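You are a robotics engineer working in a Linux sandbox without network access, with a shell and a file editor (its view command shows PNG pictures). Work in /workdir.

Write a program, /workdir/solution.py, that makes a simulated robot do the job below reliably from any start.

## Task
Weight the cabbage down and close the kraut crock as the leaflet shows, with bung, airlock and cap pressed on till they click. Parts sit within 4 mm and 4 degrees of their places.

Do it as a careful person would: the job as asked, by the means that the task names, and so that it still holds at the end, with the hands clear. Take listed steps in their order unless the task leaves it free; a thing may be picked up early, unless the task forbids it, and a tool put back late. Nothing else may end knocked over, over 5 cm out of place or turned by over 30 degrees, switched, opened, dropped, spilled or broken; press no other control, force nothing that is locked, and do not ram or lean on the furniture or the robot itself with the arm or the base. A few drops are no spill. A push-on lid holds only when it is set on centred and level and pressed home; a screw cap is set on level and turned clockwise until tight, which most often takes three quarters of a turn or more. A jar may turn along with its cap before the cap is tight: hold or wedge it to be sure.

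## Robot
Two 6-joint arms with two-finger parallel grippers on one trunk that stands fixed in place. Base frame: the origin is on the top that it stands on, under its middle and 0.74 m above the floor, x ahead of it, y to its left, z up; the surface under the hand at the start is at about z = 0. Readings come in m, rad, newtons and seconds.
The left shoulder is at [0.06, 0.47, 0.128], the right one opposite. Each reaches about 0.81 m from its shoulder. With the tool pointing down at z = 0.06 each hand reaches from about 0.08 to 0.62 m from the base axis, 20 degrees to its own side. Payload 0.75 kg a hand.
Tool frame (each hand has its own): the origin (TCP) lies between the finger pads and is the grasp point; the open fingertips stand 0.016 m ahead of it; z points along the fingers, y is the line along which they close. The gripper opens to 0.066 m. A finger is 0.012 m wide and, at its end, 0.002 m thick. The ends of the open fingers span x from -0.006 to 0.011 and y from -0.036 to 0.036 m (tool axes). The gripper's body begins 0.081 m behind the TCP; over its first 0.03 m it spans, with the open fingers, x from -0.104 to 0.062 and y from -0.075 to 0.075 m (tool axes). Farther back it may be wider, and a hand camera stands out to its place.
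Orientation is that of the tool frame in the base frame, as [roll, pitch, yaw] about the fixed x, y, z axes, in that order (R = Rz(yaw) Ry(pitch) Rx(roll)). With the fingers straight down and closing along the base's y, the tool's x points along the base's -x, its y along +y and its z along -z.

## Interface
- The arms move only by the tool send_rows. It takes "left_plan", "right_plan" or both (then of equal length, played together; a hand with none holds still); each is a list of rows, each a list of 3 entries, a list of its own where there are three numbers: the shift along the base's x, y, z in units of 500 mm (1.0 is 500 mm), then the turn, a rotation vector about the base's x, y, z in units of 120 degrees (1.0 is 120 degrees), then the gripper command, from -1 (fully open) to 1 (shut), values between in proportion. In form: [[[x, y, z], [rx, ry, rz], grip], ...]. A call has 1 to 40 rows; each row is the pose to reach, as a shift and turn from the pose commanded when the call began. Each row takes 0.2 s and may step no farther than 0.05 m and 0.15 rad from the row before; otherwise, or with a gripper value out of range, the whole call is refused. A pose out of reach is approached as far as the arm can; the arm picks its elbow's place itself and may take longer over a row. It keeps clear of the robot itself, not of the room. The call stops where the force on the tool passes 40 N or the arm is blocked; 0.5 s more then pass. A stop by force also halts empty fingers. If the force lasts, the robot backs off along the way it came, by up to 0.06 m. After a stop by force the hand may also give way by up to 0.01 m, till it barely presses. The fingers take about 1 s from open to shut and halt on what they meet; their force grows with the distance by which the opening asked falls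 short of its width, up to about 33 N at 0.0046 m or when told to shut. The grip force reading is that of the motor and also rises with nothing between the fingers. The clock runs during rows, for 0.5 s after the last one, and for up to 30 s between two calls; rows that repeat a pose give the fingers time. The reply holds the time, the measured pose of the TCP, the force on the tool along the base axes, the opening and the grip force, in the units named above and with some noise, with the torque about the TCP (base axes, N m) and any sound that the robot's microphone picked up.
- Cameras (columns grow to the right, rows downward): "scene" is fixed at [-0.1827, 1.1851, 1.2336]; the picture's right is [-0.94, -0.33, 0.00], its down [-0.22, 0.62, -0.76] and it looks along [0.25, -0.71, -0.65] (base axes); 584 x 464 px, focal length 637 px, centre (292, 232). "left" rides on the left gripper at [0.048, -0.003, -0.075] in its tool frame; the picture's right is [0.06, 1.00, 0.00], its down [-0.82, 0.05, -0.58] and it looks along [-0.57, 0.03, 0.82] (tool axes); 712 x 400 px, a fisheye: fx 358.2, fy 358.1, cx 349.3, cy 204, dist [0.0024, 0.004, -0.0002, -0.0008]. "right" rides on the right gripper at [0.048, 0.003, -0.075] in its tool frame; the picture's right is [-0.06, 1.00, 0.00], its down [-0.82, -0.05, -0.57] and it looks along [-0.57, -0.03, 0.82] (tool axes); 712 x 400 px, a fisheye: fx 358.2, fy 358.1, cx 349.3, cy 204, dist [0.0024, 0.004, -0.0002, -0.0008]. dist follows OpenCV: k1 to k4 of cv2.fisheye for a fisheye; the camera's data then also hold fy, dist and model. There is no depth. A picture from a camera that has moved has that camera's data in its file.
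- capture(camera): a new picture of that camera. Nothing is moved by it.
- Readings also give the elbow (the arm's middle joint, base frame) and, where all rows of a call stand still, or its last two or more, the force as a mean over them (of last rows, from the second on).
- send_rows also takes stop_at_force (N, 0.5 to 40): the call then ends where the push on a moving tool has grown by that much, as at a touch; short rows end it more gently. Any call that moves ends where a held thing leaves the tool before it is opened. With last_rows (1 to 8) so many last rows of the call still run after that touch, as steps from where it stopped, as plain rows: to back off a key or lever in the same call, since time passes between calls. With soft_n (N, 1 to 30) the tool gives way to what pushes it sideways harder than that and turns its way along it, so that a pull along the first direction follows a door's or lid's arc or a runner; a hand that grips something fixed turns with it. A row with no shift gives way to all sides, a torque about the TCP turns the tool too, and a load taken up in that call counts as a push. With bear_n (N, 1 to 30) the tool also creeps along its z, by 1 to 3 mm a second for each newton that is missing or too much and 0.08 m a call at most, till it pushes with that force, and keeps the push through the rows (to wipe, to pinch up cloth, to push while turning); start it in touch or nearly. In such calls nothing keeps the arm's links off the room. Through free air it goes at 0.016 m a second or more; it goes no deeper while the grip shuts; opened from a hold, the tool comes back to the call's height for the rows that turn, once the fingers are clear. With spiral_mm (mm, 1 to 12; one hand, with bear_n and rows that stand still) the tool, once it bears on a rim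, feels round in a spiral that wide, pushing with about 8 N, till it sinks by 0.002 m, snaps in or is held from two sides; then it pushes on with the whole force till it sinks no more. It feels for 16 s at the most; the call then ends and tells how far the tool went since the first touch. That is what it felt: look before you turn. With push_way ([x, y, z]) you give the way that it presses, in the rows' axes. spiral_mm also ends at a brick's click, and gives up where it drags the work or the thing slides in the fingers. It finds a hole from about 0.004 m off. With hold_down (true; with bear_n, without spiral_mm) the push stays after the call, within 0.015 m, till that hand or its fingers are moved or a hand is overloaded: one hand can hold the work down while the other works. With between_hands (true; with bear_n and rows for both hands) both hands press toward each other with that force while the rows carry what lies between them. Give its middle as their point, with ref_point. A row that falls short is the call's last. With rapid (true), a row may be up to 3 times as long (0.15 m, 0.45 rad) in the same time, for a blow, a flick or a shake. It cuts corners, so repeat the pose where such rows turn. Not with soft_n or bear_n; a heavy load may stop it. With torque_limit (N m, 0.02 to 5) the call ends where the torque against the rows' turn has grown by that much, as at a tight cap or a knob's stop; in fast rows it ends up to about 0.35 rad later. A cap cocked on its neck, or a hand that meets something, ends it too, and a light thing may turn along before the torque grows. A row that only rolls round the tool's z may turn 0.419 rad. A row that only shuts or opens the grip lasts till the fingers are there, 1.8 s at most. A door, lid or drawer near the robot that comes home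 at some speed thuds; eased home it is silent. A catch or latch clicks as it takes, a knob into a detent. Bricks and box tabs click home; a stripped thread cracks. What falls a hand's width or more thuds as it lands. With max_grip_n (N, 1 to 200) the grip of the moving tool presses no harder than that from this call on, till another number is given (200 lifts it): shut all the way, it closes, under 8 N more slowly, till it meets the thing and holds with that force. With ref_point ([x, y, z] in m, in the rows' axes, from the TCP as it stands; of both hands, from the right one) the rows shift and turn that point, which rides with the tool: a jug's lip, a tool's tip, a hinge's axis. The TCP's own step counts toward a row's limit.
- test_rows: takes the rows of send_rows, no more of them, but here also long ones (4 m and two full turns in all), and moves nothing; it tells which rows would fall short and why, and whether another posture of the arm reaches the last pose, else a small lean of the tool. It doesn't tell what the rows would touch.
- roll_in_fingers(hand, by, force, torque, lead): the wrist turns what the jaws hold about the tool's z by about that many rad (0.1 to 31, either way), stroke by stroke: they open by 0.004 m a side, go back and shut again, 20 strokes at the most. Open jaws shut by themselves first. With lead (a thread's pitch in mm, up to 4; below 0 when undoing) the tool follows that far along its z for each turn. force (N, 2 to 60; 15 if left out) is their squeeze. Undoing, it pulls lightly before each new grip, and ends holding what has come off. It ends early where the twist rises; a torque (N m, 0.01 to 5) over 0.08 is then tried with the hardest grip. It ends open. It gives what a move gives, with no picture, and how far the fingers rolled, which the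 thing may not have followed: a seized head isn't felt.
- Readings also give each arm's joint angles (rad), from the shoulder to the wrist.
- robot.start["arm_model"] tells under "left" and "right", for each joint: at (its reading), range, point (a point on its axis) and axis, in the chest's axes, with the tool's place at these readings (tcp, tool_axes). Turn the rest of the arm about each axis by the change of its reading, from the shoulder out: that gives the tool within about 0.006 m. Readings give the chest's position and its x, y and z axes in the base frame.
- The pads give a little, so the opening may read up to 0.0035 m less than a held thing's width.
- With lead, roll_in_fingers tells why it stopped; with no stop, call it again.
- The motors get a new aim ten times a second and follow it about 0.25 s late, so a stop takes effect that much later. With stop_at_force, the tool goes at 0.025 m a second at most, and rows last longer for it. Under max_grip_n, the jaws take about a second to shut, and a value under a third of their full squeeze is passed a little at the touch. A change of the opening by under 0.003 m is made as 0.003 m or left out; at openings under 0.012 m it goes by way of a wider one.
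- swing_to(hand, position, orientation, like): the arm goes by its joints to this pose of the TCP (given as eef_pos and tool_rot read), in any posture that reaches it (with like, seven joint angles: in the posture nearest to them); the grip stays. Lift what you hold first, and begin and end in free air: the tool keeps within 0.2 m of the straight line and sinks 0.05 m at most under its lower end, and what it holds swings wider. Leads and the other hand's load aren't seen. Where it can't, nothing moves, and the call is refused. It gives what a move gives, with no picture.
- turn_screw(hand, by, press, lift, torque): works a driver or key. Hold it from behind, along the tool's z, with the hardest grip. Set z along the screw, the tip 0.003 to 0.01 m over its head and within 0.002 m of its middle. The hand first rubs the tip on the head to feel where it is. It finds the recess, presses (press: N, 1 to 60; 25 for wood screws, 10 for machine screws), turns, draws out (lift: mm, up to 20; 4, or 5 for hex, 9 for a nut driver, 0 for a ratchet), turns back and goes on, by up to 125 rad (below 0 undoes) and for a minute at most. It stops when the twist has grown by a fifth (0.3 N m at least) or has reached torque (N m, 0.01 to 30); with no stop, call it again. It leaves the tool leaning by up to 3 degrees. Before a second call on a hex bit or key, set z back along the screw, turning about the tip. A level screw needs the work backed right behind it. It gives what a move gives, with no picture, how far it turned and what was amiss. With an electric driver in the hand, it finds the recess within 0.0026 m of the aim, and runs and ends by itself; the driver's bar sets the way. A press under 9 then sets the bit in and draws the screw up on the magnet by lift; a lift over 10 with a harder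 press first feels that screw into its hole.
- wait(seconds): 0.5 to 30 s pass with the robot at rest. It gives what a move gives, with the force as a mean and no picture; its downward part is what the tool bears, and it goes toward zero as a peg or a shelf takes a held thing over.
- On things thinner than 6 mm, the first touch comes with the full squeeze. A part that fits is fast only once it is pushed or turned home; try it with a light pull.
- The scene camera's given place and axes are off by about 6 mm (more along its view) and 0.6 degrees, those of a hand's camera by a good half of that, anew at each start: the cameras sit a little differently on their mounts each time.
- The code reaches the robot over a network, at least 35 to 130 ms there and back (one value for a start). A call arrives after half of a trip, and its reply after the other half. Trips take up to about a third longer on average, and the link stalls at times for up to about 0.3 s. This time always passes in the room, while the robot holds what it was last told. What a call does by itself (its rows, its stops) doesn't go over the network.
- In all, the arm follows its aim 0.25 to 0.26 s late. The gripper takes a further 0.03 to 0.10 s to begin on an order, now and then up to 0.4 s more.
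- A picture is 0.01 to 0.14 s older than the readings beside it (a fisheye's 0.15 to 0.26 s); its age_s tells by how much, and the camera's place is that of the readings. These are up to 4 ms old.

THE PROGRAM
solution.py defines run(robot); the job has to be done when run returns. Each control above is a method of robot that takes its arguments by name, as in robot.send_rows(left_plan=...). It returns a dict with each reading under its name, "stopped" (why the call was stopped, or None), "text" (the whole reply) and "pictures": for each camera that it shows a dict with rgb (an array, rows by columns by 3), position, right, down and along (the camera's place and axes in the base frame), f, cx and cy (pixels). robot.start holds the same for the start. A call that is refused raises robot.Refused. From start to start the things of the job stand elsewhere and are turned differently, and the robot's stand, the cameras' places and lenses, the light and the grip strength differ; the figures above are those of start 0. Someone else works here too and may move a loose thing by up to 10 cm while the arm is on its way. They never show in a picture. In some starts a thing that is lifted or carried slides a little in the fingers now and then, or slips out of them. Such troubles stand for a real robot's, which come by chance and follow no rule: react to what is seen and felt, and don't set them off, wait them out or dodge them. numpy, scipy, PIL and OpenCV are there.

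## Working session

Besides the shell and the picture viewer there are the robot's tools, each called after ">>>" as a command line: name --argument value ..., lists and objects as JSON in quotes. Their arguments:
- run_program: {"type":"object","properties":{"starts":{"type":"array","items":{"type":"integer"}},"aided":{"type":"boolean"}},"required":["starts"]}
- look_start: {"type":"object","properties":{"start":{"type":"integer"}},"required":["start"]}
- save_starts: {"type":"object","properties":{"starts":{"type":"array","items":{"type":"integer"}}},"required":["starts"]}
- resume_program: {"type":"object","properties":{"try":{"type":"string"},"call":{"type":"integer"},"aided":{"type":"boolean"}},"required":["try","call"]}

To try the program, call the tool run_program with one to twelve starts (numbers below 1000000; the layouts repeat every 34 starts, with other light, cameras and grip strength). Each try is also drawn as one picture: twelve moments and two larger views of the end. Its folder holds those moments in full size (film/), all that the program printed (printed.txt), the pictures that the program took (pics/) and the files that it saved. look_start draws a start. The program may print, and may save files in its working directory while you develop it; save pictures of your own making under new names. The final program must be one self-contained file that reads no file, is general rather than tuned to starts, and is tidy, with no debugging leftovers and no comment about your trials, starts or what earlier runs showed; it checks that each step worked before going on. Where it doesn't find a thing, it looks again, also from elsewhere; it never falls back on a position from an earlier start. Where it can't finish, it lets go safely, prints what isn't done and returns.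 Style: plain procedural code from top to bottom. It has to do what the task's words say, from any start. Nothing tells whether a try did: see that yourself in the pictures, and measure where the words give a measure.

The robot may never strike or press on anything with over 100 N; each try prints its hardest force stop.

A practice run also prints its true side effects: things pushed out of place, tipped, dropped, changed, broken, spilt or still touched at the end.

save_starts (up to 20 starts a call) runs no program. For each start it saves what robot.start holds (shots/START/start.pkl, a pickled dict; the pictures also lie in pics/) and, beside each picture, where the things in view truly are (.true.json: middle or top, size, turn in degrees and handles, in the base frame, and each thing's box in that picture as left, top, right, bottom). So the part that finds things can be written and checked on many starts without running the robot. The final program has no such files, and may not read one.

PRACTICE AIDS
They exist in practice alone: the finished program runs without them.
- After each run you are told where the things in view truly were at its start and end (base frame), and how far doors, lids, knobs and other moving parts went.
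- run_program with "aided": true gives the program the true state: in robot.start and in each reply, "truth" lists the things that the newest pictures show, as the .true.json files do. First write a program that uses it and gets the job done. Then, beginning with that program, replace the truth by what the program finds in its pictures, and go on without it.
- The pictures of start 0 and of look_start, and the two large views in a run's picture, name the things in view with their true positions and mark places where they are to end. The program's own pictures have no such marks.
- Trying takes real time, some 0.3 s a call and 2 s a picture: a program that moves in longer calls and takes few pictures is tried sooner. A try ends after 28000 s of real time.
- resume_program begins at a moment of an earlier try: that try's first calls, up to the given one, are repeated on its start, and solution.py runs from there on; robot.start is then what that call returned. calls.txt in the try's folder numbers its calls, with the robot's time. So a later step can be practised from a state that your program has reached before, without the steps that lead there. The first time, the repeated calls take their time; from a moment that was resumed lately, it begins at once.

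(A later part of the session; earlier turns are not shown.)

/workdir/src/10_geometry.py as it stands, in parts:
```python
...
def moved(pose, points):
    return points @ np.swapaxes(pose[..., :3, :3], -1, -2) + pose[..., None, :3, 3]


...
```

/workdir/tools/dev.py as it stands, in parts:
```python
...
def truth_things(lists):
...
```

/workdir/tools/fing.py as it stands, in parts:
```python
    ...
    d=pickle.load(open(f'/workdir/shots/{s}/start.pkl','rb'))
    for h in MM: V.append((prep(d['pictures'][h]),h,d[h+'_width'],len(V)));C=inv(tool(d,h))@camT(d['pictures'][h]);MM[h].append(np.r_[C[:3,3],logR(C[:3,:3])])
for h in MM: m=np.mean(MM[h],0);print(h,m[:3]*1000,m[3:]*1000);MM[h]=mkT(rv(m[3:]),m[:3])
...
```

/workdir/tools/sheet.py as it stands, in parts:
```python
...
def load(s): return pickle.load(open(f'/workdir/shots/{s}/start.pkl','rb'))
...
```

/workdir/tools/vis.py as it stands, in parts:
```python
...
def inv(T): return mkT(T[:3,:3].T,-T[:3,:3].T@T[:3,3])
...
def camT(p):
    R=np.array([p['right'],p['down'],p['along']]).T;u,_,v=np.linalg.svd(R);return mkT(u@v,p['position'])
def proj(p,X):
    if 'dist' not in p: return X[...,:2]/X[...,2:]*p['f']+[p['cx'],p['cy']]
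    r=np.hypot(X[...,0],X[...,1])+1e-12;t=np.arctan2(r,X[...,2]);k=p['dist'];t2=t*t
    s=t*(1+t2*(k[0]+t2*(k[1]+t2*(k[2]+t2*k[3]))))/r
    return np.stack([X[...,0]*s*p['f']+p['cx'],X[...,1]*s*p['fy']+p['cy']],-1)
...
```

```bash
cd /workdir; cat src/*.py
```

```text
import cv2
import numpy as np
from scipy.spatial import ConvexHull
from scipy.spatial.transform import Rotation

HANDS = ("left", "right")
X, Y, Z = np.eye(3)
DEG = np.pi / 180
inv = np.linalg.inv
norm = np.linalg.norm


# ---------------------------------------------------------------- rigid motions

def turn(axis, angle=1.0):
    """Rotation matrices for the rotation vectors axis * angle."""
    vectors = np.asarray(axis, float) * np.asarray(angle, float)[..., None]
    return Rotation.from_rotvec(vectors.reshape(-1, 3)).as_matrix().reshape(vectors.shape + (3,))


def frame(rotation=np.eye(3), origin=(0, 0, 0)):
    rotation, origin = np.asarray(rotation), np.asarray(origin)
    pose = np.zeros(np.broadcast_shapes(rotation.shape[:-2], origin.shape[:-1]) + (4, 4))
    pose[..., :3, :3], pose[..., :3, 3], pose[..., 3, 3] = rotation, origin, 1
    return pose


def moved(pose, points):
    return points @ np.swapaxes(pose[..., :3, :3], -1, -2) + pose[..., None, :3, 3]


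def shifted(pose, shift):
    return frame(origin=shift) @ pose


def nudged(pose, step):
    """The pose shifted by step[:3] and turned about its own origin by step[3:]."""
    return frame(turn(step[3:]) @ pose[:3, :3], pose[:3, 3] + step[:3])


def step_to(start, goal):
    spin = Rotation.from_matrix(goal[:3, :3] @ start[:3, :3].T).as_rotvec()
    return np.r_[goal[:3, 3] - start[:3, 3], spin]


def unit(vectors):
    return vectors / (norm(vectors, axis=-1, keepdims=True) + 1e-12)


def angle_between(a, b):
    return np.arccos(np.clip(np.sum(unit(a) * unit(b), axis=-1), -1, 1))


def spread(metres, degrees):
    """Covariance of a pose step from standard deviations of its shift and its turn."""
    return np.diag(np.r_[np.ones(3) * metres, np.ones(3) * degrees * DEG] ** 2)


# ---------------------------------------------------------------- arm kinematics

SHOULDER = {"left": np.array([0.06, 0.47, 0.128]), "right": np.array([0.06, -0.47, 0.128])}
UPPER_ARM, FOREARM, HAND_LENGTH = np.array([0.05955, 0, 0.3]), 0.3, 0.1997
# The wrist stays bent one way, well away from its straight posture.
JOINT_LOW = np.array([-1.9, -1.2, 0.28, -2.6, 0.40, -2.9])
JOINT_HIGH = np.array([1.9, 1.15, 2.85, 2.6, 2.10, 2.9])


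def chain(hand, joints):
    """Tool pose, joint axes and points on these axes, for one or many sets of joint angles."""
    q = np.moveaxis(np.asarray(joints), -1, 0)
    waist = turn(Z, q[0])
    forearm = waist @ turn(Y, q[1] + q[2])
    rolled = forearm @ turn(Z, q[3])
    tool = rolled @ turn(Y, q[4]) @ turn(Z, q[5])
    elbow = SHOULDER[hand] + waist @ turn(Y, q[1]) @ UPPER_ARM
    wrist = elbow + FOREARM * forearm[..., 2]
    shoulder = np.broadcast_to(SHOULDER[hand], elbow.shape)
    axes = [waist[..., 2], waist[..., 1], waist[..., 1], forearm[..., 2], rolled[..., 1], tool[..., 2]]
    points = [shoulder, shoulder, elbow, wrist, wrist, wrist]
    return frame(tool, wrist + HAND_LENGTH * tool[..., 2]), np.stack(axes, -2), np.stack(points, -2)


def tool_at(hand, joints):
    return chain(hand, joints)[0]


def jacobian(hand, joints, point):
    """How a frame at this point, riding with the tool, shifts and turns with each joint."""
    _, axes, points = chain(hand, joints)
    return np.hstack([np.cross(axes, point - points), axes]).T


def joints_for(hand, pose):
    """Joint angles for tool poses; a pose out of reach gives a straight elbow."""
    wrist = pose[..., :3, 3] - HAND_LENGTH * pose[..., :3, 2] - SHOULDER[hand]
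    waist = np.arctan2(wrist[..., 1], wrist[..., 0])
    reach, upper = norm(wrist, axis=-1), norm(UPPER_ARM)
    bend = np.arccos(np.clip((reach ** 2 - upper ** 2 - FOREARM ** 2) / (2 * upper * FOREARM), -1, 1))
    offset = np.arctan2(UPPER_ARM[0], UPPER_ARM[2])
    shoulder = (np.arccos(wrist[..., 2] / reach) - offset
                - np.arctan2(FOREARM * np.sin(bend), upper + FOREARM * np.cos(bend)))
    rest = turn(Y, -shoulder - bend - offset) @ turn(Z, -waist) @ pose[..., :3, :3]
    return np.stack([waist, shoulder, bend + offset, np.arctan2(rest[..., 1, 2], rest[..., 0, 2]),
                     np.arccos(np.clip(rest[..., 2, 2], -1, 1)),
                     np.arctan2(rest[..., 2, 1], -rest[..., 2, 0])], -1)


def joint_room(joints):
    """Angle left to the nearest joint limit; negative beyond it."""
    room = np.minimum(joints - JOINT_LOW, JOINT_HIGH - joints)
    return np.minimum(room.min(-1), joints[..., 2] - JOINT_LOW[2] - 0.12)


# ---------------------------------------------------------------- solids

def tube(inner, outer, low, high):
    return np.array([inner, outer, low, high])


def hull(points):
    """A convex solid as the planes that bound it."""
    return np.unique(ConvexHull(points).equations.round(6), axis=0)


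def corners(xs, ys, zs):
    return np.array([(x, y, z) for x in xs for y in ys for z in zs])


def distance_to(solid, points):
    """Signed distance of points from a tube or a hull."""
    if solid.ndim == 2:
        return (points @ solid[:, :3].T + solid[:, 3]).max(-1)
    inner, outer, low, high = solid
    radius = np.hypot(points[..., 0], points[..., 1])
    across = np.maximum(radius - outer, inner - radius) if inner else radius - outer
    along = np.maximum(low - points[..., 2], points[..., 2] - high)
    return np.minimum(np.maximum(across, along), 0) + np.hypot(np.maximum(across, 0), np.maximum(along, 0))


def hides(solid, points, eye, margin):
    """Which sight lines from the points to the eye pass through the solid, grown by margin."""
    rays = eye - points + 1e-12
    if solid.ndim == 2:
        rate = rays @ solid[:, :3].T
        meet = (margin - points @ solid[:, :3].T - solid[:, 3]) / rate
        enter, leave = np.where(rate < 0, meet, 0).max(1), np.where(rate > 0, meet, 1).min(1)
        return np.maximum(enter, 0) < np.minimum(leave, 1)
    inner, outer, low, high = solid
    a = np.sum(rays[:, :2] ** 2, 1)
    nearest = -np.sum(rays[:, :2] * points[:, :2], 1) / a
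    miss = np.sum(points[:, :2] ** 2, 1) - a * nearest ** 2
    half, bore = (np.sqrt(np.maximum(max(r, 0) ** 2 - miss, 0) / a)
                  for r in (outer + margin, inner and inner - margin))
    ends = (np.array([[low - margin], [high + margin]]) - points[:, 2]) / rays[:, 2]
    enter = np.maximum(np.maximum(ends.min(0), nearest - half), 0)
    leave = np.minimum(np.minimum(ends.max(0), nearest + half), 1)
    return (enter < leave) & ((enter < nearest - bore) | (leave > nearest + bore))


# ---------------------------------------------------------------- edges: rows of point and tangent

def arc(radius, height, count, centre=(0, 0), start=0, end=2 * np.pi):
    a = start + (end - start) * (np.arange(count) + 0.5) / count
    return np.stack([centre[0] + radius * np.cos(a), centre[1] + radius * np.sin(a), 0 * a + height,
                     -np.sin(a), np.cos(a), 0 * a], 1)


def line(start, end, count):
    start, end = np.array(start, float), np.array(end, float)
    points = start + (end - start) * (np.arange(count)[:, None] + 0.5) / count
    return np.hstack([points, np.tile(unit(end - start), (count, 1))])


def outline(points, count):
    return np.vstack([line(a, b, count) for a, b in zip(points, np.roll(points, -1, axis=0))])


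def flanks(radius, low, high, eye):
    """The two straight edges of an upright cylinder's silhouette."""
    facing = np.arctan2(eye[1], eye[0])
    half = np.arccos(min(radius / np.hypot(eye[0], eye[1]), 1))
    count = int(np.clip((high - low) / 0.0025, 3, 14))
    sides = [radius * np.array([np.cos(a), np.sin(a), 0]) for a in (facing - half, facing + half)]
    return np.vstack([line(side + low * Z, side + high * Z, count) for side in sides])


# ---------------------------------------------------------------- what the things look like

from types import SimpleNamespace


def shape(solids, edges=(), cylinders=(), **more):
    """Solids give occlusion and clearance; edges and cylinders' flanks are what a picture shows."""
    return SimpleNamespace(solids=solids, edges=np.vstack(edges) if edges else np.zeros((0, 6)),
                           cylinders=cylinders, **more)


SHAPES = {
    "crock": shape([tube(0, 0.071, 0, 0.066), tube(0.062, 0.071, 0, 0.122), tube(0.062, 0.078, 0.115, 0.122), tube(0.075, 0.078, 0.115, 0.132)]),
    "follower": shape([tube(0, 0.058, 0, 0.008), tube(0, 0.007, 0, 0.043)]),
    "weight": shape([tube(0, 0.058, 0, 0.033)]),
    "gasket": shape([tube(0.063, 0.072, 0, 0.004)]),
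    "lid": shape([tube(0, 0.072, 0, 0.014), tube(0.013, 0.021, 0, 0.037)]),
    "bung": shape([tube(0, 0.016, 0, 0.028)]),
    "float": shape([tube(0, 0.011, 0, 0.033)]),
    "cap": shape([tube(0, 0.0215, 0, 0.013)]),
    "airlock": shape([tube(0, 0.0175, 0.026, 0.082), tube(0, 0.005, 0, 0.03)]),
    "block": shape([hull(corners((-0.06, 0.06), (-0.03, 0.03), (0, 0.03)))]),
    "salt box": shape([hull(corners((-0.069, 0.069), (-0.059, 0.059), (0, 0.11)))]),
    "tamper": shape([tube(0, 0.04, 0, 0.11), tube(0, 0.022, 0, 0.253)]),
    "cabbage": shape([tube(0, 0.078, 0, 0.137)]),
    "leaflet": shape([hull(np.vstack([corners((-0.21, 0.21), (-0.097, 0.097), (0,)), corners((-0.21, 0.21), (0.03, 0.06), (0.265,))]))]),
    "trunk": shape([tube(0, 0.05, 0, 0.12), hull(np.vstack([corners((-0.03, 0.03), (-0.03, 0.03), (0.1,)), corners((-0.2, -0.1), (-0.03, 0.03), (0.6,))]))]),
    "arm base": shape([tube(0, 0.11, 0, 0.022), tube(0, 0.06, 0, 0.08)]),
}


# ---------------------------------------------------------------- the robot's own shape and state

OPEN = 0.066
MOUNT = {"left": frame(turn((-0.49023, -0.46170, 1.45984)), (0.04822, -0.00281, -0.07504)),
         "right": frame(turn((-0.46881, -0.49813, 1.57469)), (0.04797, 0.00305, -0.07359))}
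# Sections of a finger from its tip back: z, least and greatest x, inner and outer face.
FINGER = np.array([[0.0173, -0.0012, 0.0095, 0.0000, 0.0020],
                   [0.0062, -0.0053, 0.0115, 0.0011, 0.0067],
                   [-0.0050, -0.0094, 0.0140, 0.0022, 0.0118],
                   [-0.0200, -0.0148, 0.0180, 0.0038, 0.0190],
                   [-0.0350, -0.0205, 0.0260, 0.0053, 0.0245],
                   [-0.0500, -0.0270, 0.0320, 0.0068, 0.0270],
                   [-0.0700, -0.0240, 0.0240, 0.0070, 0.0270]])
# Balls (x, y, z, radius) that cover the rail, the two camera housings and the wrist.
PALM = np.array([(0, y, -0.088, 0.024) for y in np.linspace(-0.06, 0.06, 7)]
                + [(0.048, 0, -0.078, 0.015), (0.03, 0, -0.085, 0.012), (-0.055, 0, -0.122, 0.018),
                   (-0.092, -0.01, -0.11, 0.029), (-0.092, 0.01, -0.11, 0.029),
                   (-0.01, 0, -0.125, 0.036), (-0.005, 0, -0.16, 0.04), (0, 0, -0.2, 0.042)])

world = SimpleNamespace(robot=None, arms={}, things={}, sightings=[])


def finger_corners(width, side):
    return np.array([(x, side * (width / 2 + y), z)
                     for z, *section in FINGER for x in section[:2] for y in section[2:]])


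def arm_balls(hand, joints):
    """Centres and radii of balls that cover the arm and the hand, without the fingers."""
    tool, _, points = chain(hand, joints)
    shoulder, elbow, wrist = (points[..., [k], :] for k in (1, 2, 3))
    along = np.linspace(0.15, 1, 6)[:, None]
    centres = [moved(tool, PALM[:, :3]), shoulder + (elbow - shoulder) * along, wrist + (elbow - wrist) * along]
    return np.concatenate(centres, -2), np.r_[PALM[:, 3], [0.04] * 12]


def joints(hand):
    """The true joint angles: the readings corrected by the calibrated offsets."""
    return world.arms[hand].read + world.arms[hand].offsets


def tool(hand):
    return tool_at(hand, joints(hand))


def other(hand):
    return HANDS[1 - HANDS.index(hand)]


def take_readings(reply):
    for hand, arm in world.arms.items():
        rotation = Rotation.from_euler("xyz", reply[hand + "_tool_rot"]).as_matrix()
        arm.read = joints_for(hand, frame(rotation, reply[hand + "_eef_pos"]))
        arm.width = reply[hand + "_width"]
        arm.wrench = np.r_[reply[hand + "_contact_force"], reply[hand + "_torque"]]


def add_thing(name, kind, pose):
    world.things[name] = SimpleNamespace(name=name, kind=kind, shape=SHAPES[kind], pose=pose)
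    return world.things[name]


# ---------------------------------------------------------------- clearance

def room_around(points, radii, skip=()):
    """Distance of balls from the table and from every known thing."""
    room = points[..., 2].copy()
    for thing in world.things.values():
        if thing.name not in skip:
            local = (points - thing.pose[:3, 3]) @ thing.pose[:3, :3]
            near = np.sum(local ** 2, -1) < (0.45 if thing.kind in ("leaflet", "trunk", "tamper") else 0.22) ** 2
            for solid in thing.shape.solids:
                room[near] = np.minimum(room[near], distance_to(solid, local[near]))
    return room - radii


def clearance(hand, postures, width, skip=(), load=None):
    """Room left, per posture, around the arm, around the fingers and around a load (points in tool axes)."""
    centres, radii = arm_balls(hand, postures)
    tools = tool_at(hand, postures)
    tips = moved(tools, np.vstack([finger_corners(width, 1), finger_corners(width, -1)]))
    body = room_around(centres, radii, skip).min(-1)
    fingers = room_around(tips, 0, skip).min(-1)
    carried = room_around(moved(tools, load), 0, skip).min(-1) if load is not None else 1 + 0 * body
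    return body, fingers, carried


def room_between_arms(hand, postures, other_posture):
    def balls(side, posture):
        centres, radii = arm_balls(side, posture)
        tips = moved(tool_at(side, posture), corners((0,), (-0.03, 0.03), (0, -0.04)))
        return np.concatenate([centres, tips], -2), np.r_[radii, 0.02, 0.032, 0.02, 0.032]

    (mine, radii), (theirs, _) = balls(hand, postures), balls(other(hand), other_posture)
    return (norm(mine[..., None, :] - theirs, axis=-1) - radii[:, None] - radii).min((-1, -2))


# ---------------------------------------------------------------- moving

class Trouble(Exception):
    """A step that did not work out."""


def send(hand, aims, **options):
    """Play joint aims, one to a row, and return the last reply."""
    arm = world.arms[hand]
    aims = list(aims)
    while aims:
        start = tool_at(hand, arm.aim)
        rows = []
        while aims and len(rows) < 40 and (not rows or norm(rows[-1][1]) < 1.3):
            arm.aim = aims.pop(0)
            step = step_to(start, tool_at(hand, arm.aim))
            rows.append([(step[:3] / 0.5).tolist(), (step[3:] / (120 * DEG)).tolist(), 1 - 2 * arm.opening / OPEN])
        reply = world.robot.send_rows(**{hand + "_plan": rows}, **options)
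        take_readings(reply)
        if reply["stopped"]:
            arm.aim = arm.read.copy()
            break
    return reply


def paced(hand, corners_of_path, pace):
    """Joint aims along a joint path, easing in and out at each corner; pace is metres a row."""
    aims = []
    for start, end in zip(corners_of_path, corners_of_path[1:]):
        poses = tool_at(hand, np.linspace(start, end, 9))
        steps = np.array([step_to(a, b) for a, b in zip(poses, poses[1:])]) * 8
        count = int(1.5 * max(norm(steps[:, :3], axis=1).max() / pace, norm(steps[:, 3:], axis=1).max() / 0.14)) + 1
        share = np.arange(1, count + 1)[:, None] / count
        aims += list(start + (end - start) * share ** 2 * (3 - 2 * share))
    return aims


def leg_is_free(hand, start, end, load=None, skip=()):
    """A joint move is free if it keeps a good distance, or near its ends at least theirs."""
    count = int(np.abs((end - start) * (0.6, 0.6, 0.5, 0.25, 0.25, 0.12)).sum() / 0.012) + 3
    postures = np.linspace(start, end, count)
    rooms = np.stack(clearance(hand, postures, world.arms[hand].width, skip, load)
                     + (room_between_arms(hand, postures, joints(other(hand))) - 0.02,), 1)
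    tips = tool_at(hand, postures)[:, :3, 3]
    slack = [np.minimum(rooms[k], 0.025) - 0.003 + 0.15 * norm(tips - tips[k], axis=1)[:, None] for k in (0, -1)]
    return bool(np.all(rooms > np.minimum(np.minimum(*slack), 0.025)))


def route(hand, goal, load=None, skip=()):
    """Corners of a free joint path from the present posture to the goal."""
    start = joints(hand)
    if leg_is_free(hand, start, goal, load, skip):
        return [start, goal]

    def exits(posture):
        pose = tool_at(hand, posture)
        inward = unit((SHOULDER[hand] - pose[:3, 3]) * (1, 1, 0))
        shifts = [up * Z + back * inward for up in (0.05, 0.1, 0.17, 0.25) for back in (0, 0.06, 0.13)]
        found = [joints_for(hand, shifted(pose, shift)) for shift in shifts]
        found += [posture + (0, -a, b, 0, 0, 0) for a in (0.2, 0.45, 0.7) for b in (0, 0.3)]
        return [posture] + [q for q in found if joint_room(q) > -0.1 and leg_is_free(hand, posture, q, load, skip)]

    firsts, lasts = exits(start), exits(goal)
    paths = sorted(([start, a, b, goal] for a in firsts for b in lasts),
                   key=lambda path: norm(np.diff(path, axis=0)[:, :3], axis=1).sum())
    for path in paths:
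        if leg_is_free(hand, path[1], path[2], load, skip):
            return [q for k, q in enumerate(path) if k == 0 or norm(q - path[k - 1]) > 1e-6]
    raise Trouble(f"the {hand} arm finds no free way")


def travel(hand, goal, load=None, skip=(), pace=0.045):
    arm = world.arms[hand]
    path = [q - arm.offsets for q in route(hand, goal, load, skip)]
    aims = paced(hand, [arm.aim] + path[1:], pace)
    return send(hand, aims + aims[-1:] * 2)


def viewpoints(hand, target, distance, elevation, azimuth, roll, off_axis):
    """Tool poses whose camera sees the target from the given sides, off_axis from the tool's z."""
    sight = turn(Z, azimuth) @ turn(Y, np.pi / 2 + np.asarray(elevation)) @ turn(Z, roll)
    rotation = sight @ turn(Y, off_axis)
    return frame(rotation, target - sight[..., 2] * np.asarray(distance)[..., None] - rotation @ MOUNT[hand][:3, 3])
```

```bash
cd /workdir; cat tools/build.py tools/dev.py tools/lib.py exp/collect.py tools/vis.py tools/dims.py tools/mont.py
```

```text
import glob,sys
src=''.join(open(f).read() for f in sorted(glob.glob('/workdir/src/*.py')))
if len(sys.argv)>1: src+='\n\n'+open('/workdir/tools/dev.py').read()+'\n'+open(sys.argv[1]).read()
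open('/workdir/solution.py','w').write(src)
"""dev helpers appended to the sources"""
import pickle,os
KIND={'kraut crock':'crock','wooden follower':'follower','half weight':'weight','rubber gasket':'gasket','crock lid':'lid','rubber bung':'bung','red float':'float','airlock cap':'cap','airlock':'airlock','drying block':'block','pickling salt box':'salt box','kraut tamper':'tamper','cabbage':'cabbage','leaflet':'leaflet'}
def truth_pose(t):
    k=KIND[t['name']];c=np.array(t['centre']);R=turn(Z,t['yaw']*DEG)
    if k=='airlock' and t['tilt']>45:
        z=-R[:,0];return frame(np.array([np.cross(Z,z),Z,z]).T,c-z*0.041)
    if k=='weight': return frame(R,[*(c-R@[0,0.030,0])[:2],t['foot_top_z'][0]])
    return frame(R,[c[0],c[1],t['foot_top_z'][0]])
def truth_things(lists):
    seen={}
    for L in lists:
        for t in L:
            if t['name'] in KIND: seen[(t['name'],tuple(np.round(t['centre'],2)))]=t
    out={}
    for t in seen.values():
        k=KIND[t['name']];T=truth_pose(t)
        if any(kk==k and norm(TT[:3,3]-T[:3,3])<0.02 for kk,TT in out.values()): continue
        n=k if k not in('weight','cabbage') else k+str(1+sum(kk==k for kk,_ in out.values()));out[n]=(k,T)
    return out
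class Rec:
    def __init__(s,robot): s.r=robot;s.start=robot.start;s.Refused=robot.Refused;s.log=[('start',{},robot.start,None)]
    def __getattr__(s,n):
        def f(**kw):
            r=getattr(s.r,n)(**kw);s.log.append((n,kw,r,{h:(a.aim.copy(),a.offsets.copy()) for h,a in world.arms.items()}));return r
        return f
    def save(s): pickle.dump(s.log,open('rec.pkl','wb'))
import glob
for _f in sorted(glob.glob('/workdir/src/*.py'))+['/workdir/tools/dev.py']: exec(compile(open(_f).read(),_f,'exec'))
np.set_printoptions(suppress=True,linewidth=170,precision=2)
def run(robot):
    robot=world.robot=Rec(robot)
    for h in HANDS: world.arms[h]=SimpleNamespace(offsets=np.zeros(6),opening=OPEN)
    take_readings(robot.start)
    for a in world.arms.values(): a.aim=a.read.copy()
    add_thing('trunk','trunk',frame())
    for h in HANDS: add_thing(h+' base','arm base',frame(origin=SHOULDER[h]*(1,1,0)))
    tr=[robot.start['truth']]
    try:
        for h,s in(('left',1),('right',-1)):
            q=joints(h).copy();q[1:]=(-0.3,1.45,0,1.9,0);send(h,paced(h,[joints(h),q],0.045)); q=q.copy();q[0]=-0.2*s;q[4]=2.05
            send(h,paced(h,[world.arms[h].aim,q],0.045));tr.append(robot.capture(camera=h)['truth'])
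        tr.append(robot.capture(camera='scene')['truth'])
        for n,(k,T) in truth_things(tr).items(): add_thing(n,k,T)
        print(list(world.things))
        home={h:joints(h) for h in HANDS};rs=np.random.RandomState(3)
        for h,names in(('left',['follower','weight1','weight2','gasket','crock']),('right',['crock','lid','bung','float','cap','airlock','block'])):
            for n in names:
                t=world.things[n];big=n in('follower','gasket','crock','lid','block');c=moved(t.pose,np.array([[0,0.03*(t.kind=='weight'),{'crock':0.1,'airlock':0.04}.get(n,0.012)]]))[0]
                for el in ((80,70,55,45,35,25,15) if n=='crock' else (80,60,45,30,20) if n!='block' else (70,45)):
                    N=400;P=viewpoints(h,c,rs.uniform(0.2,0.3,N)+0.04*(n=='crock') if big else rs.uniform(0.15,0.2,N),rs.uniform(el-7,el+7,N)*DEG,rs.uniform(-np.pi,np.pi,N),np.where(rs.rand(N)<0.5,rs.uniform(-.5,.5,N),rs.uniform(-np.pi,np.pi,N)),np.full(N,(24 if big else 22)*DEG))
                    Q=joints_for(h,P);Q=Q[joint_room(Q)>0.03]
                    if not len(Q): continue
                    b,f,_=clearance(h,Q,OPEN);Q=Q[(b>0.025)&(f>0.025)&(room_between_arms(h,Q,joints(other(h)))>0.05)]
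                    for q in Q[:3]:
                        try: r=travel(h,q)
                        except Trouble as e: print(n,el,e);continue
                        if r['stopped'] or 'reach' in r['text']: print(n,el,r['stopped'],[l for l in r['text'].split('\n') if 'reach' in l])
                        robot.capture(camera=h);robot.log[-1][2]['tag']=n;break
                    else: print('no view',n,el)
            travel(h,home[h])
    finally: robot.save()
import numpy as np, cv2
from scipy.spatial.transform import Rotation as Rot
from scipy.ndimage import map_coordinates
def rv(v): return Rot.from_rotvec(v).as_matrix()
def logR(R): return Rot.from_matrix(R).as_rotvec()
def mkT(R=np.eye(3),p=(0,0,0)):
    T=np.eye(4);T[:3,:3]=R;T[:3,3]=p;return T
def inv(T): return mkT(T[:3,:3].T,-T[:3,:3].T@T[:3,3])
def app(T,P): return P@T[:3,:3].T+T[:3,3]
def camT(p):
    R=np.array([p['right'],p['down'],p['along']]).T;u,_,v=np.linalg.svd(R);return mkT(u@v,p['position'])
def proj(p,X):
    if 'dist' not in p: return X[...,:2]/X[...,2:]*p['f']+[p['cx'],p['cy']]
    r=np.hypot(X[...,0],X[...,1])+1e-12;t=np.arctan2(r,X[...,2]);k=p['dist'];t2=t*t
    s=t*(1+t2*(k[0]+t2*(k[1]+t2*(k[2]+t2*k[3]))))/r
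    return np.stack([X[...,0]*s*p['f']+p['cx'],X[...,1]*s*p['fy']+p['cy']],-1)
def unproj(p,uv):
    uv=np.asarray(uv,float)
    if 'dist' not in p:
        d=np.concatenate([(uv-[p['cx'],p['cy']])/p['f'],np.ones(uv.shape[:-1]+(1,))],-1);return d/np.linalg.norm(d,axis=-1,keepdims=True)
    a=(uv-[p['cx'],p['cy']])/[p['f'],p['fy']];d=np.linalg.norm(a,axis=-1)+1e-12;t=d.copy();k=p['dist']
    for _ in range(5):
        t2=t*t;t=d/(1+t2*(k[0]+t2*(k[1]+t2*(k[2]+t2*k[3]))))
    return np.concatenate([a*(np.sin(t)/d)[...,None],np.cos(t)[...,None]],-1)

def prep(p,sig=0.8):
    p=dict(p);im=cv2.GaussianBlur(p['rgb'].astype(np.float32),(0,0),sig)
    p['im']=im;p['T']=camT(p)
    g=im.mean(2)
    p['mask']=np.zeros(g.shape,bool)
    return p
def ring(r,z,n=48,c=(0,0),a0=0,a1=2*np.pi):
    a=a0+(a1-a0)*(np.arange(n)+.5)/n
    return np.stack([c[0]+r*np.cos(a),c[1]+r*np.sin(a),a*0+z,-np.sin(a),np.cos(a),a*0],1)
def seg(p,q,n=8):
    p=np.array(p,float);q=np.array(q,float);t=((np.arange(n)+.5)/n)[:,None];d=(q-p)/np.linalg.norm(q-p)
    return np.hstack([p+(q-p)*t,np.tile(d,(n,1))])
def wall(r,z0,z1,c,n=6):
    rho=np.hypot(c[0],c[1]);ph=np.arctan2(c[1],c[0]);da=np.arccos(min(r/rho,0.9999))
    return np.vstack([seg([r*np.cos(a),r*np.sin(a),z0],[r*np.cos(a),r*np.sin(a),z1],n) for a in(ph-da,ph+da)])
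def inside(blocks,P,m=0.0004):
    r=np.hypot(P[...,0],P[...,1]);z=P[...,2];o=np.zeros(r.shape,bool)
    for r0,r1,z0,z1 in blocks: o|=(r>=r0+m*(r0>0))&(r<r1-m)&(z>z0+m)&(z<z1-m)
    return o
STEPS=np.cumsum(np.linspace(0.0005,0.005,56))
def visible(sh,E,c):
    d=c-E[:,:3];d/=np.linalg.norm(d,axis=1,keepdims=True)
    Q=E[:,None,:3]+d[:,None]*STEPS[:,None]
    o=inside(sh['blocks'],Q) if 'inside' not in sh else sh['inside'](Q)
    return ~o.any(1)
def edges(sh,c):
    E=list(sh['lines'])+[wall(*w,c) for w in sh.get('walls',[])]
    return np.vstack(E),np.concatenate([np.full(len(e),i) for i,e in enumerate(E)])
def image_edges(p,TO,E):
    X=app(TO,E[:,:3]);uv=proj(p,X);t=proj(p,X+E[:,3:]@TO[:3,:3].T*2e-4)-uv
    t/=np.linalg.norm(t,axis=1,keepdims=True)+1e-12
    return uv,np.stack([-t[:,1],t[:,0]],1)
def samp(im,uv):
    s=uv.shape[:-1];uv=uv.reshape(-1,1,2).astype(np.float32)
    out=[cv2.remap(im,uv[i:i+30000,:,0],uv[i:i+30000,:,1],cv2.INTER_LINEAR,borderMode=cv2.BORDER_REPLICATE) for i in range(0,len(uv),30000)]
    return np.concatenate(out).reshape(s+(-1,))
def search(p,uv,n,rng):
    s=np.arange(-rng-1,rng+1.01,0.5);t=np.stack([n[:,1],-n[:,0]],1)
    Q=uv[:,None]+n[:,None]*s[:,None]
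    v=sum(samp(p['im'],Q+t[:,None]*k) for k in(-1.2,0,1.2))/3
    g=np.linalg.norm(v[:,2:]-v[:,:-2],axis=2);s=s[1:-1]
    pk=(g[:,1:-1]>=g[:,2:])&(g[:,1:-1]>g[:,:-2])
    sc=np.where(pk,np.sqrt(g[:,1:-1])*np.exp(-0.5*(s[1:-1]/(0.8*rng))**2),0)
    k=sc.argmax(1)+1;i=np.arange(len(uv));a,b,c=g[i,k-1],g[i,k],g[i,k+1]
    off=s[k]+0.25*(a-c)/np.minimum(a-2*b+c,-1e-6)
    return off,np.where(sc.max(1)>0,b,0)
def finger_mask(p):
    g=cv2.GaussianBlur(p['rgb'].astype(np.float32),(0,0),1.5).max(2)
    m=np.zeros(g.shape,np.uint8)
    cv2.fillPoly(m,[np.array([[0,175],[245,115],[252,160],[190,400],[0,400]]),np.array([[712,185],[455,118],[448,165],[500,400],[712,400]])],1)
    return m>0
def inimg(p,uv,m=3):
    H,W=p['rgb'].shape[:2];ok=(uv[:,0]>m)&(uv[:,0]<W-1-m)&(uv[:,1]>m)&(uv[:,1]<H-1-m)
    u=np.clip(np.round(uv).astype(int),0,[W-1,H-1]);return ok&~p['mask'][u[:,1],u[:,0]]
def coarse(p,uv,n,R=45):
    gx=cv2.Sobel(p['im'],-1,1,0)/8;gy=cv2.Sobel(p['im'],-1,0,1)/8
    gx[p['mask']]=0;gy[p['mask']]=0
    pad=R+400;gx=np.pad(gx,((pad,pad),(pad,pad),(0,0)));gy=np.pad(gy,((pad,pad),(pad,pad),(0,0)))
    S=np.zeros((2*R+1,2*R+1),np.float32)
    for (u,v),(a,b) in zip(np.round(uv).astype(int)+pad,n):
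        if min(u,v)<R or u+R>=gx.shape[1] or v+R>=gx.shape[0]: continue
        sl=np.s_[v-R:v+R+1,u-R:u+R+1];S+=np.sqrt(np.linalg.norm(gx[sl]*a+gy[sl]*b,axis=2))
    S=cv2.GaussianBlur(S,(0,0),1);j,i=np.unravel_index(S.argmax(),S.shape);return np.array([i-R,j-R],float)
def draw(p,uvs,s=3,crop=None,col=(0,255,0)):
    im=cv2.resize(np.ascontiguousarray(p['rgb'][:,:,::-1]),None,fx=s,fy=s,interpolation=cv2.INTER_CUBIC)
    for u in uvs: cv2.circle(im,tuple(np.round(((u+.5)*s-.5)*16).astype(int)),14,col,-1,cv2.LINE_AA,4)
    if crop is not None:
        c=np.mean(uvs,0);x=int(np.clip(c[0]-crop,0,im.shape[1]/s-2*crop)*s);y=int(np.clip(c[1]-crop,0,im.shape[0]/s-2*crop)*s);im=im[y:y+int(2*crop*s),x:x+int(2*crop*s)]
    return im
import pickle,sys,numpy as np,cv2
sys.path.insert(0,'/workdir/tools')
from vis import *
from scipy.optimize import least_squares
def follower(d):
    L=[ring(d['R'],d['t'],72),ring(d['R'],0,72),ring(d['rk'],d['H'],16)]
    for n,r,a in((12,d['r1'],d['a1']),(6,d['r2'],d['a2'])):
        for k in range(n): L.append(ring(d['rh'],d['t'],6,(r*np.cos(a+k*2*np.pi/n),r*np.sin(a+k*2*np.pi/n))))
    return dict(lines=L,walls=[(d['rk'],d['t'],d['H'])],blocks=[(0,d['R'],0,d['t']),(0,d['rk'],0,d['H'])])
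def crock(d):
    return dict(lines=[ring(d['R'],d['H'],72),ring(d['ri'],d['H'],72),ring(d['rb'],d['zs'],72),ring(d['rb'],d['zc'],72),ring(d['R'],d['zf'],72),ring(d['ro'],d['b0'],48),ring(d['ro'],d['b1'],48),ring(d['ro'],d['b2'],48),ring(d['ro'],d['b3'],48)],walls=[(d['ro'],0.005,d['zf'])],
      blocks=[(0,d['ro'],0,d['zc']),(d['rb'],d['ro'],0,d['zs']),(d['rb'],d['R'],d['zf'],d['zs']),(d['ri'],d['R'],d['zf'],d['H'])])
def gasket(d): return dict(lines=[ring(d[r],d[z],72) for r in('R','ri') for z in('z0','H')],blocks=[(d['ri'],d['R'],d['z0'],d['H'])])
def lid(d): return dict(lines=[ring(d['R'],d['t'],72),ring(d['R'],d['z0'],72),ring(d['rn'],d['H'],32),ring(d['rn'],d['t'],32),ring(d['rh'],d['H'],24),ring(d['rl'],0,24)],walls=[(d['rn'],d['t'],d['H'])],blocks=[(d['rh'],d['R'],d['z0'],d['t']),(d['rh'],d['rn'],0.002,d['H'])])
def bung(d): return dict(lines=[ring(d['R'],d['H'],36),ring(d['R'],d['t'],36),ring(d['rh'],d['H'],20),ring(d['rp'],0,24)],walls=[(d['R'],d['t'],d['H']),(d['rp'],0,d['t'])],blocks=[(d['rh'],d['R'],d['t'],d['H']),(d['rh'],d['rp'],0,d['H'])])
def cyl(d): return dict(lines=[ring(d['R'],d['H'],36),ring(d['R'],0,36)],walls=[(d['R'],0,d['H'])],blocks=[(0,d['R'],0,d['H'])])
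def airlock(d): return dict(lines=[ring(d['R'],d['H'],36),ring(d['R'],d['t'],36),ring(d['rt'],0,12),ring(d['R'],d['b'],36)],walls=[(d['R'],d['t'],d['H']),(d['rs'],0.005,d['t'])],blocks=[(0,d['R'],d['t'],d['H']),(0,d['rs'],0.001,d['H'])])
def weight(d):
    R,t,H,g,rn,a,y0,y1=[d[k] for k in 'R t H g rn a y0 y1'.split()]
    L=[];b=np.arcsin(g/R);X=R*np.cos(b);bn=np.arcsin(g/rn)
    for z in(0,t):
        L+=[ring(R,z,36,a0=b,a1=np.pi-b),ring(rn,z,8,a0=bn,a1=np.pi-bn),seg([rn,g,z],[X,g,z],10),seg([-rn,g,z],[-X,g,z],10)]
    for z in(t,H): L+=[seg([-a,y0,z],[a,y0,z]),seg([-a,y1,z],[a,y1,z]),seg([a,y0,z],[a,y1,z],3),seg([-a,y0,z],[-a,y1,z],3)]
    def ins(P,m=0.0004):
        x,y,z=P[...,0],P[...,1],P[...,2];r=np.hypot(x,y)
        return (r<R-m)&(r>rn+m)&(y>g+m)&(z>m)&(z<t-m)|(abs(x)<a-m)&(y>y0+m)&(y<y1-m)&(z>m)&(z<H-m)
    return dict(lines=L,inside=ins)
M={'wooden follower':(follower,dict(R=.059,t=.008,rk=.0065,H=.043,r1=.045,r2=.026,a1=0.,a2=0.,rh=.0028),['R','H']),
'kraut crock':(crock,dict(R=.078,H=.132,ri=.075,rb=.063,zs=.12,zc=.06,zf=.115,ro=.070,b0=.016,b1=.019,b2=.095,b3=.099),['R','H']),
'rubber gasket':(gasket,dict(R=.0725,ri=.0635,z0=.016,H=.020),['R','z0','H']),
'crock lid':(lid,dict(R=.072,t=.014,z0=.007,rn=.021,H=.037,rh=.013,rl=.013),['R','H']),
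'rubber bung':(bung,dict(R=.016,H=.028,t=.014,rh=.006,rp=.012),['R','H']),
'red float':(cyl,dict(R=.011,H=.033),['R']),'airlock cap':(cyl,dict(R=.0215,H=.013),['R']),
'airlock':(airlock,dict(R=.0175,H=.082,t=.026,rs=.0048,rt=.004,b=.06),['R','H']),
'half weight':(weight,dict(R=.058,t=.018,H=.033,g=.002,rn=.01,a=.019,y0=.024,y1=.036),['R','H'])}
def truthT(t):
    R=rv([0,0,np.radians(t['yaw'])]);c=np.array(t['centre'])
    if t['name']=='airlock': 
        return None
    if t['name']=='half weight': return mkT(R,[*(c-R@[0,0.030,0])[:2],0])
    return mkT(R,[c[0],c[1],0])
def pert(T,x): return mkT(rv(x[3:])@T[:3,:3],T[:3,3]+x[:3])
def fitdims(name,views,Ts,free=True,rngs=(8,6,4,3,2,2),do_coarse=True):
    fn,d,fixed=M[name];d=dict(d);keys=[k for k in d if k not in fixed]
    TO=[inv(p['T'])@T for p,T in zip(views,Ts)]
    for i,p in enumerate(views):
        if not do_coarse: break
        sh=fn(d);c=inv(TO[i])[:3,3];E,_=edges(sh,c);v=visible(sh,E,c);uv,n=image_edges(p,TO[i],E[v]);s=coarse(p,uv,n)
        m=uv.mean(0);a,b=unproj(p,m),unproj(p,m+s);TO[i]=mkT(rv(np.cross(a,b)))@TO[i]
    T0=[T.copy() for T in TO]
    for it,rng in enumerate(rngs):
        sh=fn(d);obs=[]
        for p,T in zip(views,TO):
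            c=inv(T)[:3,3];E,_=edges(sh,c);uv,n=image_edges(p,T,E);v=visible(sh,E,c)&inimg(p,uv)
            off,g=search(p,uv,n,rng);v&=g>2;obs.append((v,(uv+n*off[:,None])[v],n[v],np.sqrt(np.minimum(g[v]/12,1))))
        kk=keys if free and it>0 else []
        def res(x):
            dd=dict(d);dd.update({k:d[k]+x[j] for j,k in enumerate(kk)});sh=fn(dd);r=[x[:len(kk)]*300]
            for i,(p,T,(v,q,n,w)) in enumerate(zip(views,TO,obs)):
                T=pert(T,x[len(kk)+6*i:len(kk)+6*i+6]);E,_=edges(sh,inv(T)[:3,3])
                r+=[((proj(p,app(T,E[v,:3]))-q)*n).sum(1)*w,logR(T[:3,:3]@T0[i][:3,:3].T)*20]
            return np.concatenate(r)
        o=least_squares(res,np.zeros(len(kk)+6*len(views)),loss='cauchy',f_scale=rng/5,x_scale=1e-3,max_nfev=15)
        d.update({k:d[k]+o.x[j] for j,k in enumerate(kk)});TO=[pert(T,o.x[len(kk)+6*i:len(kk)+6*i+6]) for i,T in enumerate(TO)]
    print(name,{k:round(float(v)*1000,2) for k,v in d.items()},'rms',np.median(abs(o.fun)).round(3))
    out=[]
    for p,T in zip(views,TO):
        sh=fn(d);c=inv(T)[:3,3];E,_=edges(sh,c);uv,n=image_edges(p,T,E);v=visible(sh,E,c)&inimg(p,uv);out.append(uv[v])
    return d,TO,out
if __name__=='__main__':
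    L=pickle.load(open('/workdir/runs/005_start6/log.pkl','rb'));rows=[]
    for name in sys.argv[1:]:
        ls=[l for l in L if l['tag']==name]
        if name=='kraut crock': ls+=[l for l in L if l['tag']=='wooden follower'][1:]
        views=[prep(l['pic']) for l in ls]
        for p in views: p['mask']=finger_mask(p)
        t=[t for t in ls[0]['truth'] if t['name']==name][-1];T=truthT(t)
        if name=='airlock':
            a=np.radians(t['yaw']+180);z=np.array([np.cos(a),np.sin(a),0]);T=mkT(np.array([np.cross([0,0,1],z),[0,0,1],z]).T,np.array(t['centre'])-z*0.041)
        d,TO,uv=fitdims(name,views,[T]*len(views))
        for p,A in zip(views,TO):
            W=p['T']@A;print('   dpos',np.round((W[:3,3]-T[:3,3])*1000,1),'drot',np.round(np.degrees(logR(W[:3,:3]@T[:3,:3].T)),1))
        big=d['R']>0.03 or name=='airlock'
        rows.append(np.hstack([draw(p,u,*((2,135) if big else (4,67.5))) for p,u in list(zip(views,uv))[-3:]]))
    cv2.imwrite('/workdir/view/m.jpg',np.vstack(rows))
import sys,cv2,numpy as np,argparse
a=argparse.ArgumentParser();a.add_argument('f',nargs='+');a.add_argument('-o',default='view/m.jpg');a.add_argument('-c',type=int,default=2);a.add_argument('-s',type=float,default=1);a.add_argument('-r',action='store_true');a.add_argument('-k',default=None)
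a=a.parse_args()
ims=[]
for f in a.f:
    im=cv2.imread(f)
    if a.k:
        x0,y0,x1,y1=map(int,a.k.split(','));im=im[y0:y1,x0:x1]
    if a.r: im=im[::-1,::-1]
    im=cv2.resize(im,None,fx=a.s,fy=a.s,interpolation=cv2.INTER_CUBIC if a.s>1 else cv2.INTER_AREA)
    cv2.putText(im,f.split('/')[-1][:-4],(4,14),0,.5,(255,255,0),1); ims.append(im)
H=max(i.shape[0] for i in ims);W=max(i.shape[1] for i in ims)
ims=[cv2.copyMakeBorder(i,0,H-i.shape[0],0,W-i.shape[1],0) for i in ims]
while len(ims)%a.c: ims.append(ims[0]*0)
cv2.imwrite(a.o,np.vstack([np.hstack(ims[i:i+a.c]) for i in range(0,len(ims),a.c)]),[1,93])
```

View /workdir/start0/pics/000_scene.png

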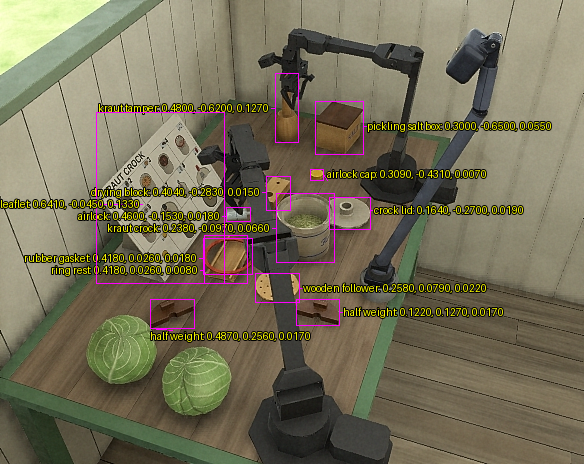

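```bash
cd /workdir; ls runs runs/008_start18/pics | head -80; python -c "
import json
for t in json.load(open('shots/0/pics/000_scene.true.json')): print(t)
" | cut -c1-330; nproc; python -V
```

```text
runs:
003_start5
004_start6
005_start6
006_start1
006_start12
006_start6
007_start1
008_start18
008_start29

runs/008_start18/pics:
000_left.json
000_left.png
000_right.json
000_right.png
000_scene.json
000_scene.png
003_left.json
003_left.png
006_right.json
006_right.png
007_scene.json
007_scene.png
011_left.json
011_left.png
015_left.json
015_left.png
018_left.json
018_left.png
020_left.json
020_left.png
023_left.json
023_left.png
026_left.json
026_left.png
030_left.json
030_left.png
032_left.json
032_left.png
035_left.json
035_left.png
038_left.json
038_left.png
041_left.json
041_left.png
043_left.json
043_left.png
046_left.json
046_left.png
050_left.json
050_left.png
052_left.json
052_left.png
057_left.json
057_left.png
061_left.json
061_left.png
063_left.json
063_left.png
065_left.json
065_left.png
068_left.json
068_left.png
070_left.json
070_left.png
075_left.json
075_left.png
079_left.json
079_left.png
083_left.json
083_left.png
085_left.json
085_left.png
088_left.json
088_left.png
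090_left.json
090_left.png
094_right.json
094_right.png
time_s
things
2
Python 3.13.15
```

```bash
cd /workdir; cat > tools/crops.py <<'E'
"""crop montage of tagged captures in a rec.pkl: crops.py rec tag[,tag] half scale cols"""
import sys;sys.path.insert(0,'/workdir/tools')
exec(open('/workdir/tools/lib.py').read())
import vis
L=pickle.load(open(sys.argv[1],'rb'));half=int(sys.argv[3]);s=float(sys.argv[4]);cols=int(sys.argv[5])
th=truth_things([r.get('truth',[]) for _,_,r,_ in L]);ims=[]
for tag in sys.argv[2].split(','):
  for i,(n,kw,r,_) in enumerate(L):
    if r.get('tag')==tag:
        p=r['pictures'][kw['camera']];k,T=th[tag];c=moved(T,np.array([[0,0.03*(k=='weight'),{'crock':0.1,'airlock':0.04}.get(k,0.012)]]))
        u=vis.proj(p,moved(inv(vis.camT(p)),c))[0]
        x=int(np.clip(u[0]-half,0,712-2*half));y=int(np.clip(u[1]-half,0,400-2*half))
        im=cv2.resize(np.ascontiguousarray(p['rgb'][y:y+2*half,x:x+2*half,::-1][::-1,::-1]),None,fx=s,fy=s,interpolation=cv2.INTER_CUBIC)
        cv2.putText(im,f'{tag} {i}',(3,12),0,.4,(255,255,0),1);ims.append(im)
while len(ims)%cols: ims.append(ims[0]*0)
cv2.imwrite('view/m.jpg',np.vstack([np.hstack(ims[i:i+cols]) for i in range(0,len(ims),cols)]),[1,93])
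E
python tools/crops.py runs/008_start18/rec.pkl bung,float,cap,airlock 85 1.5 5
```

```text
(no output)
```

View /workdir/view/m.jpg

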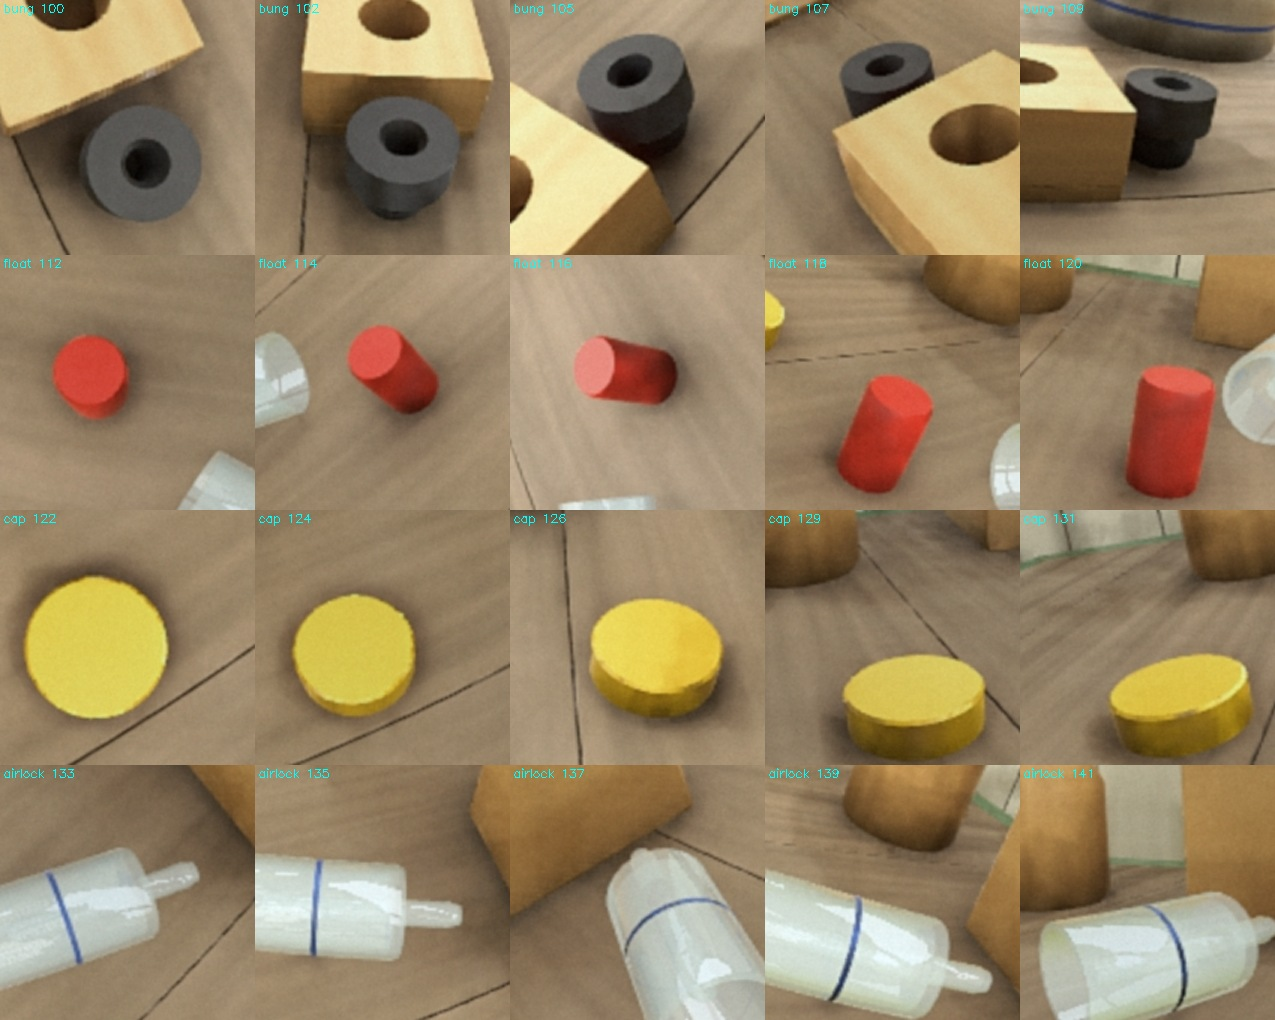

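```bash
cd /workdir; python tools/crops.py runs/008_start18/rec.pkl weight1,gasket,lid,crock 140 0.92 5
```

```text
(no output)
```

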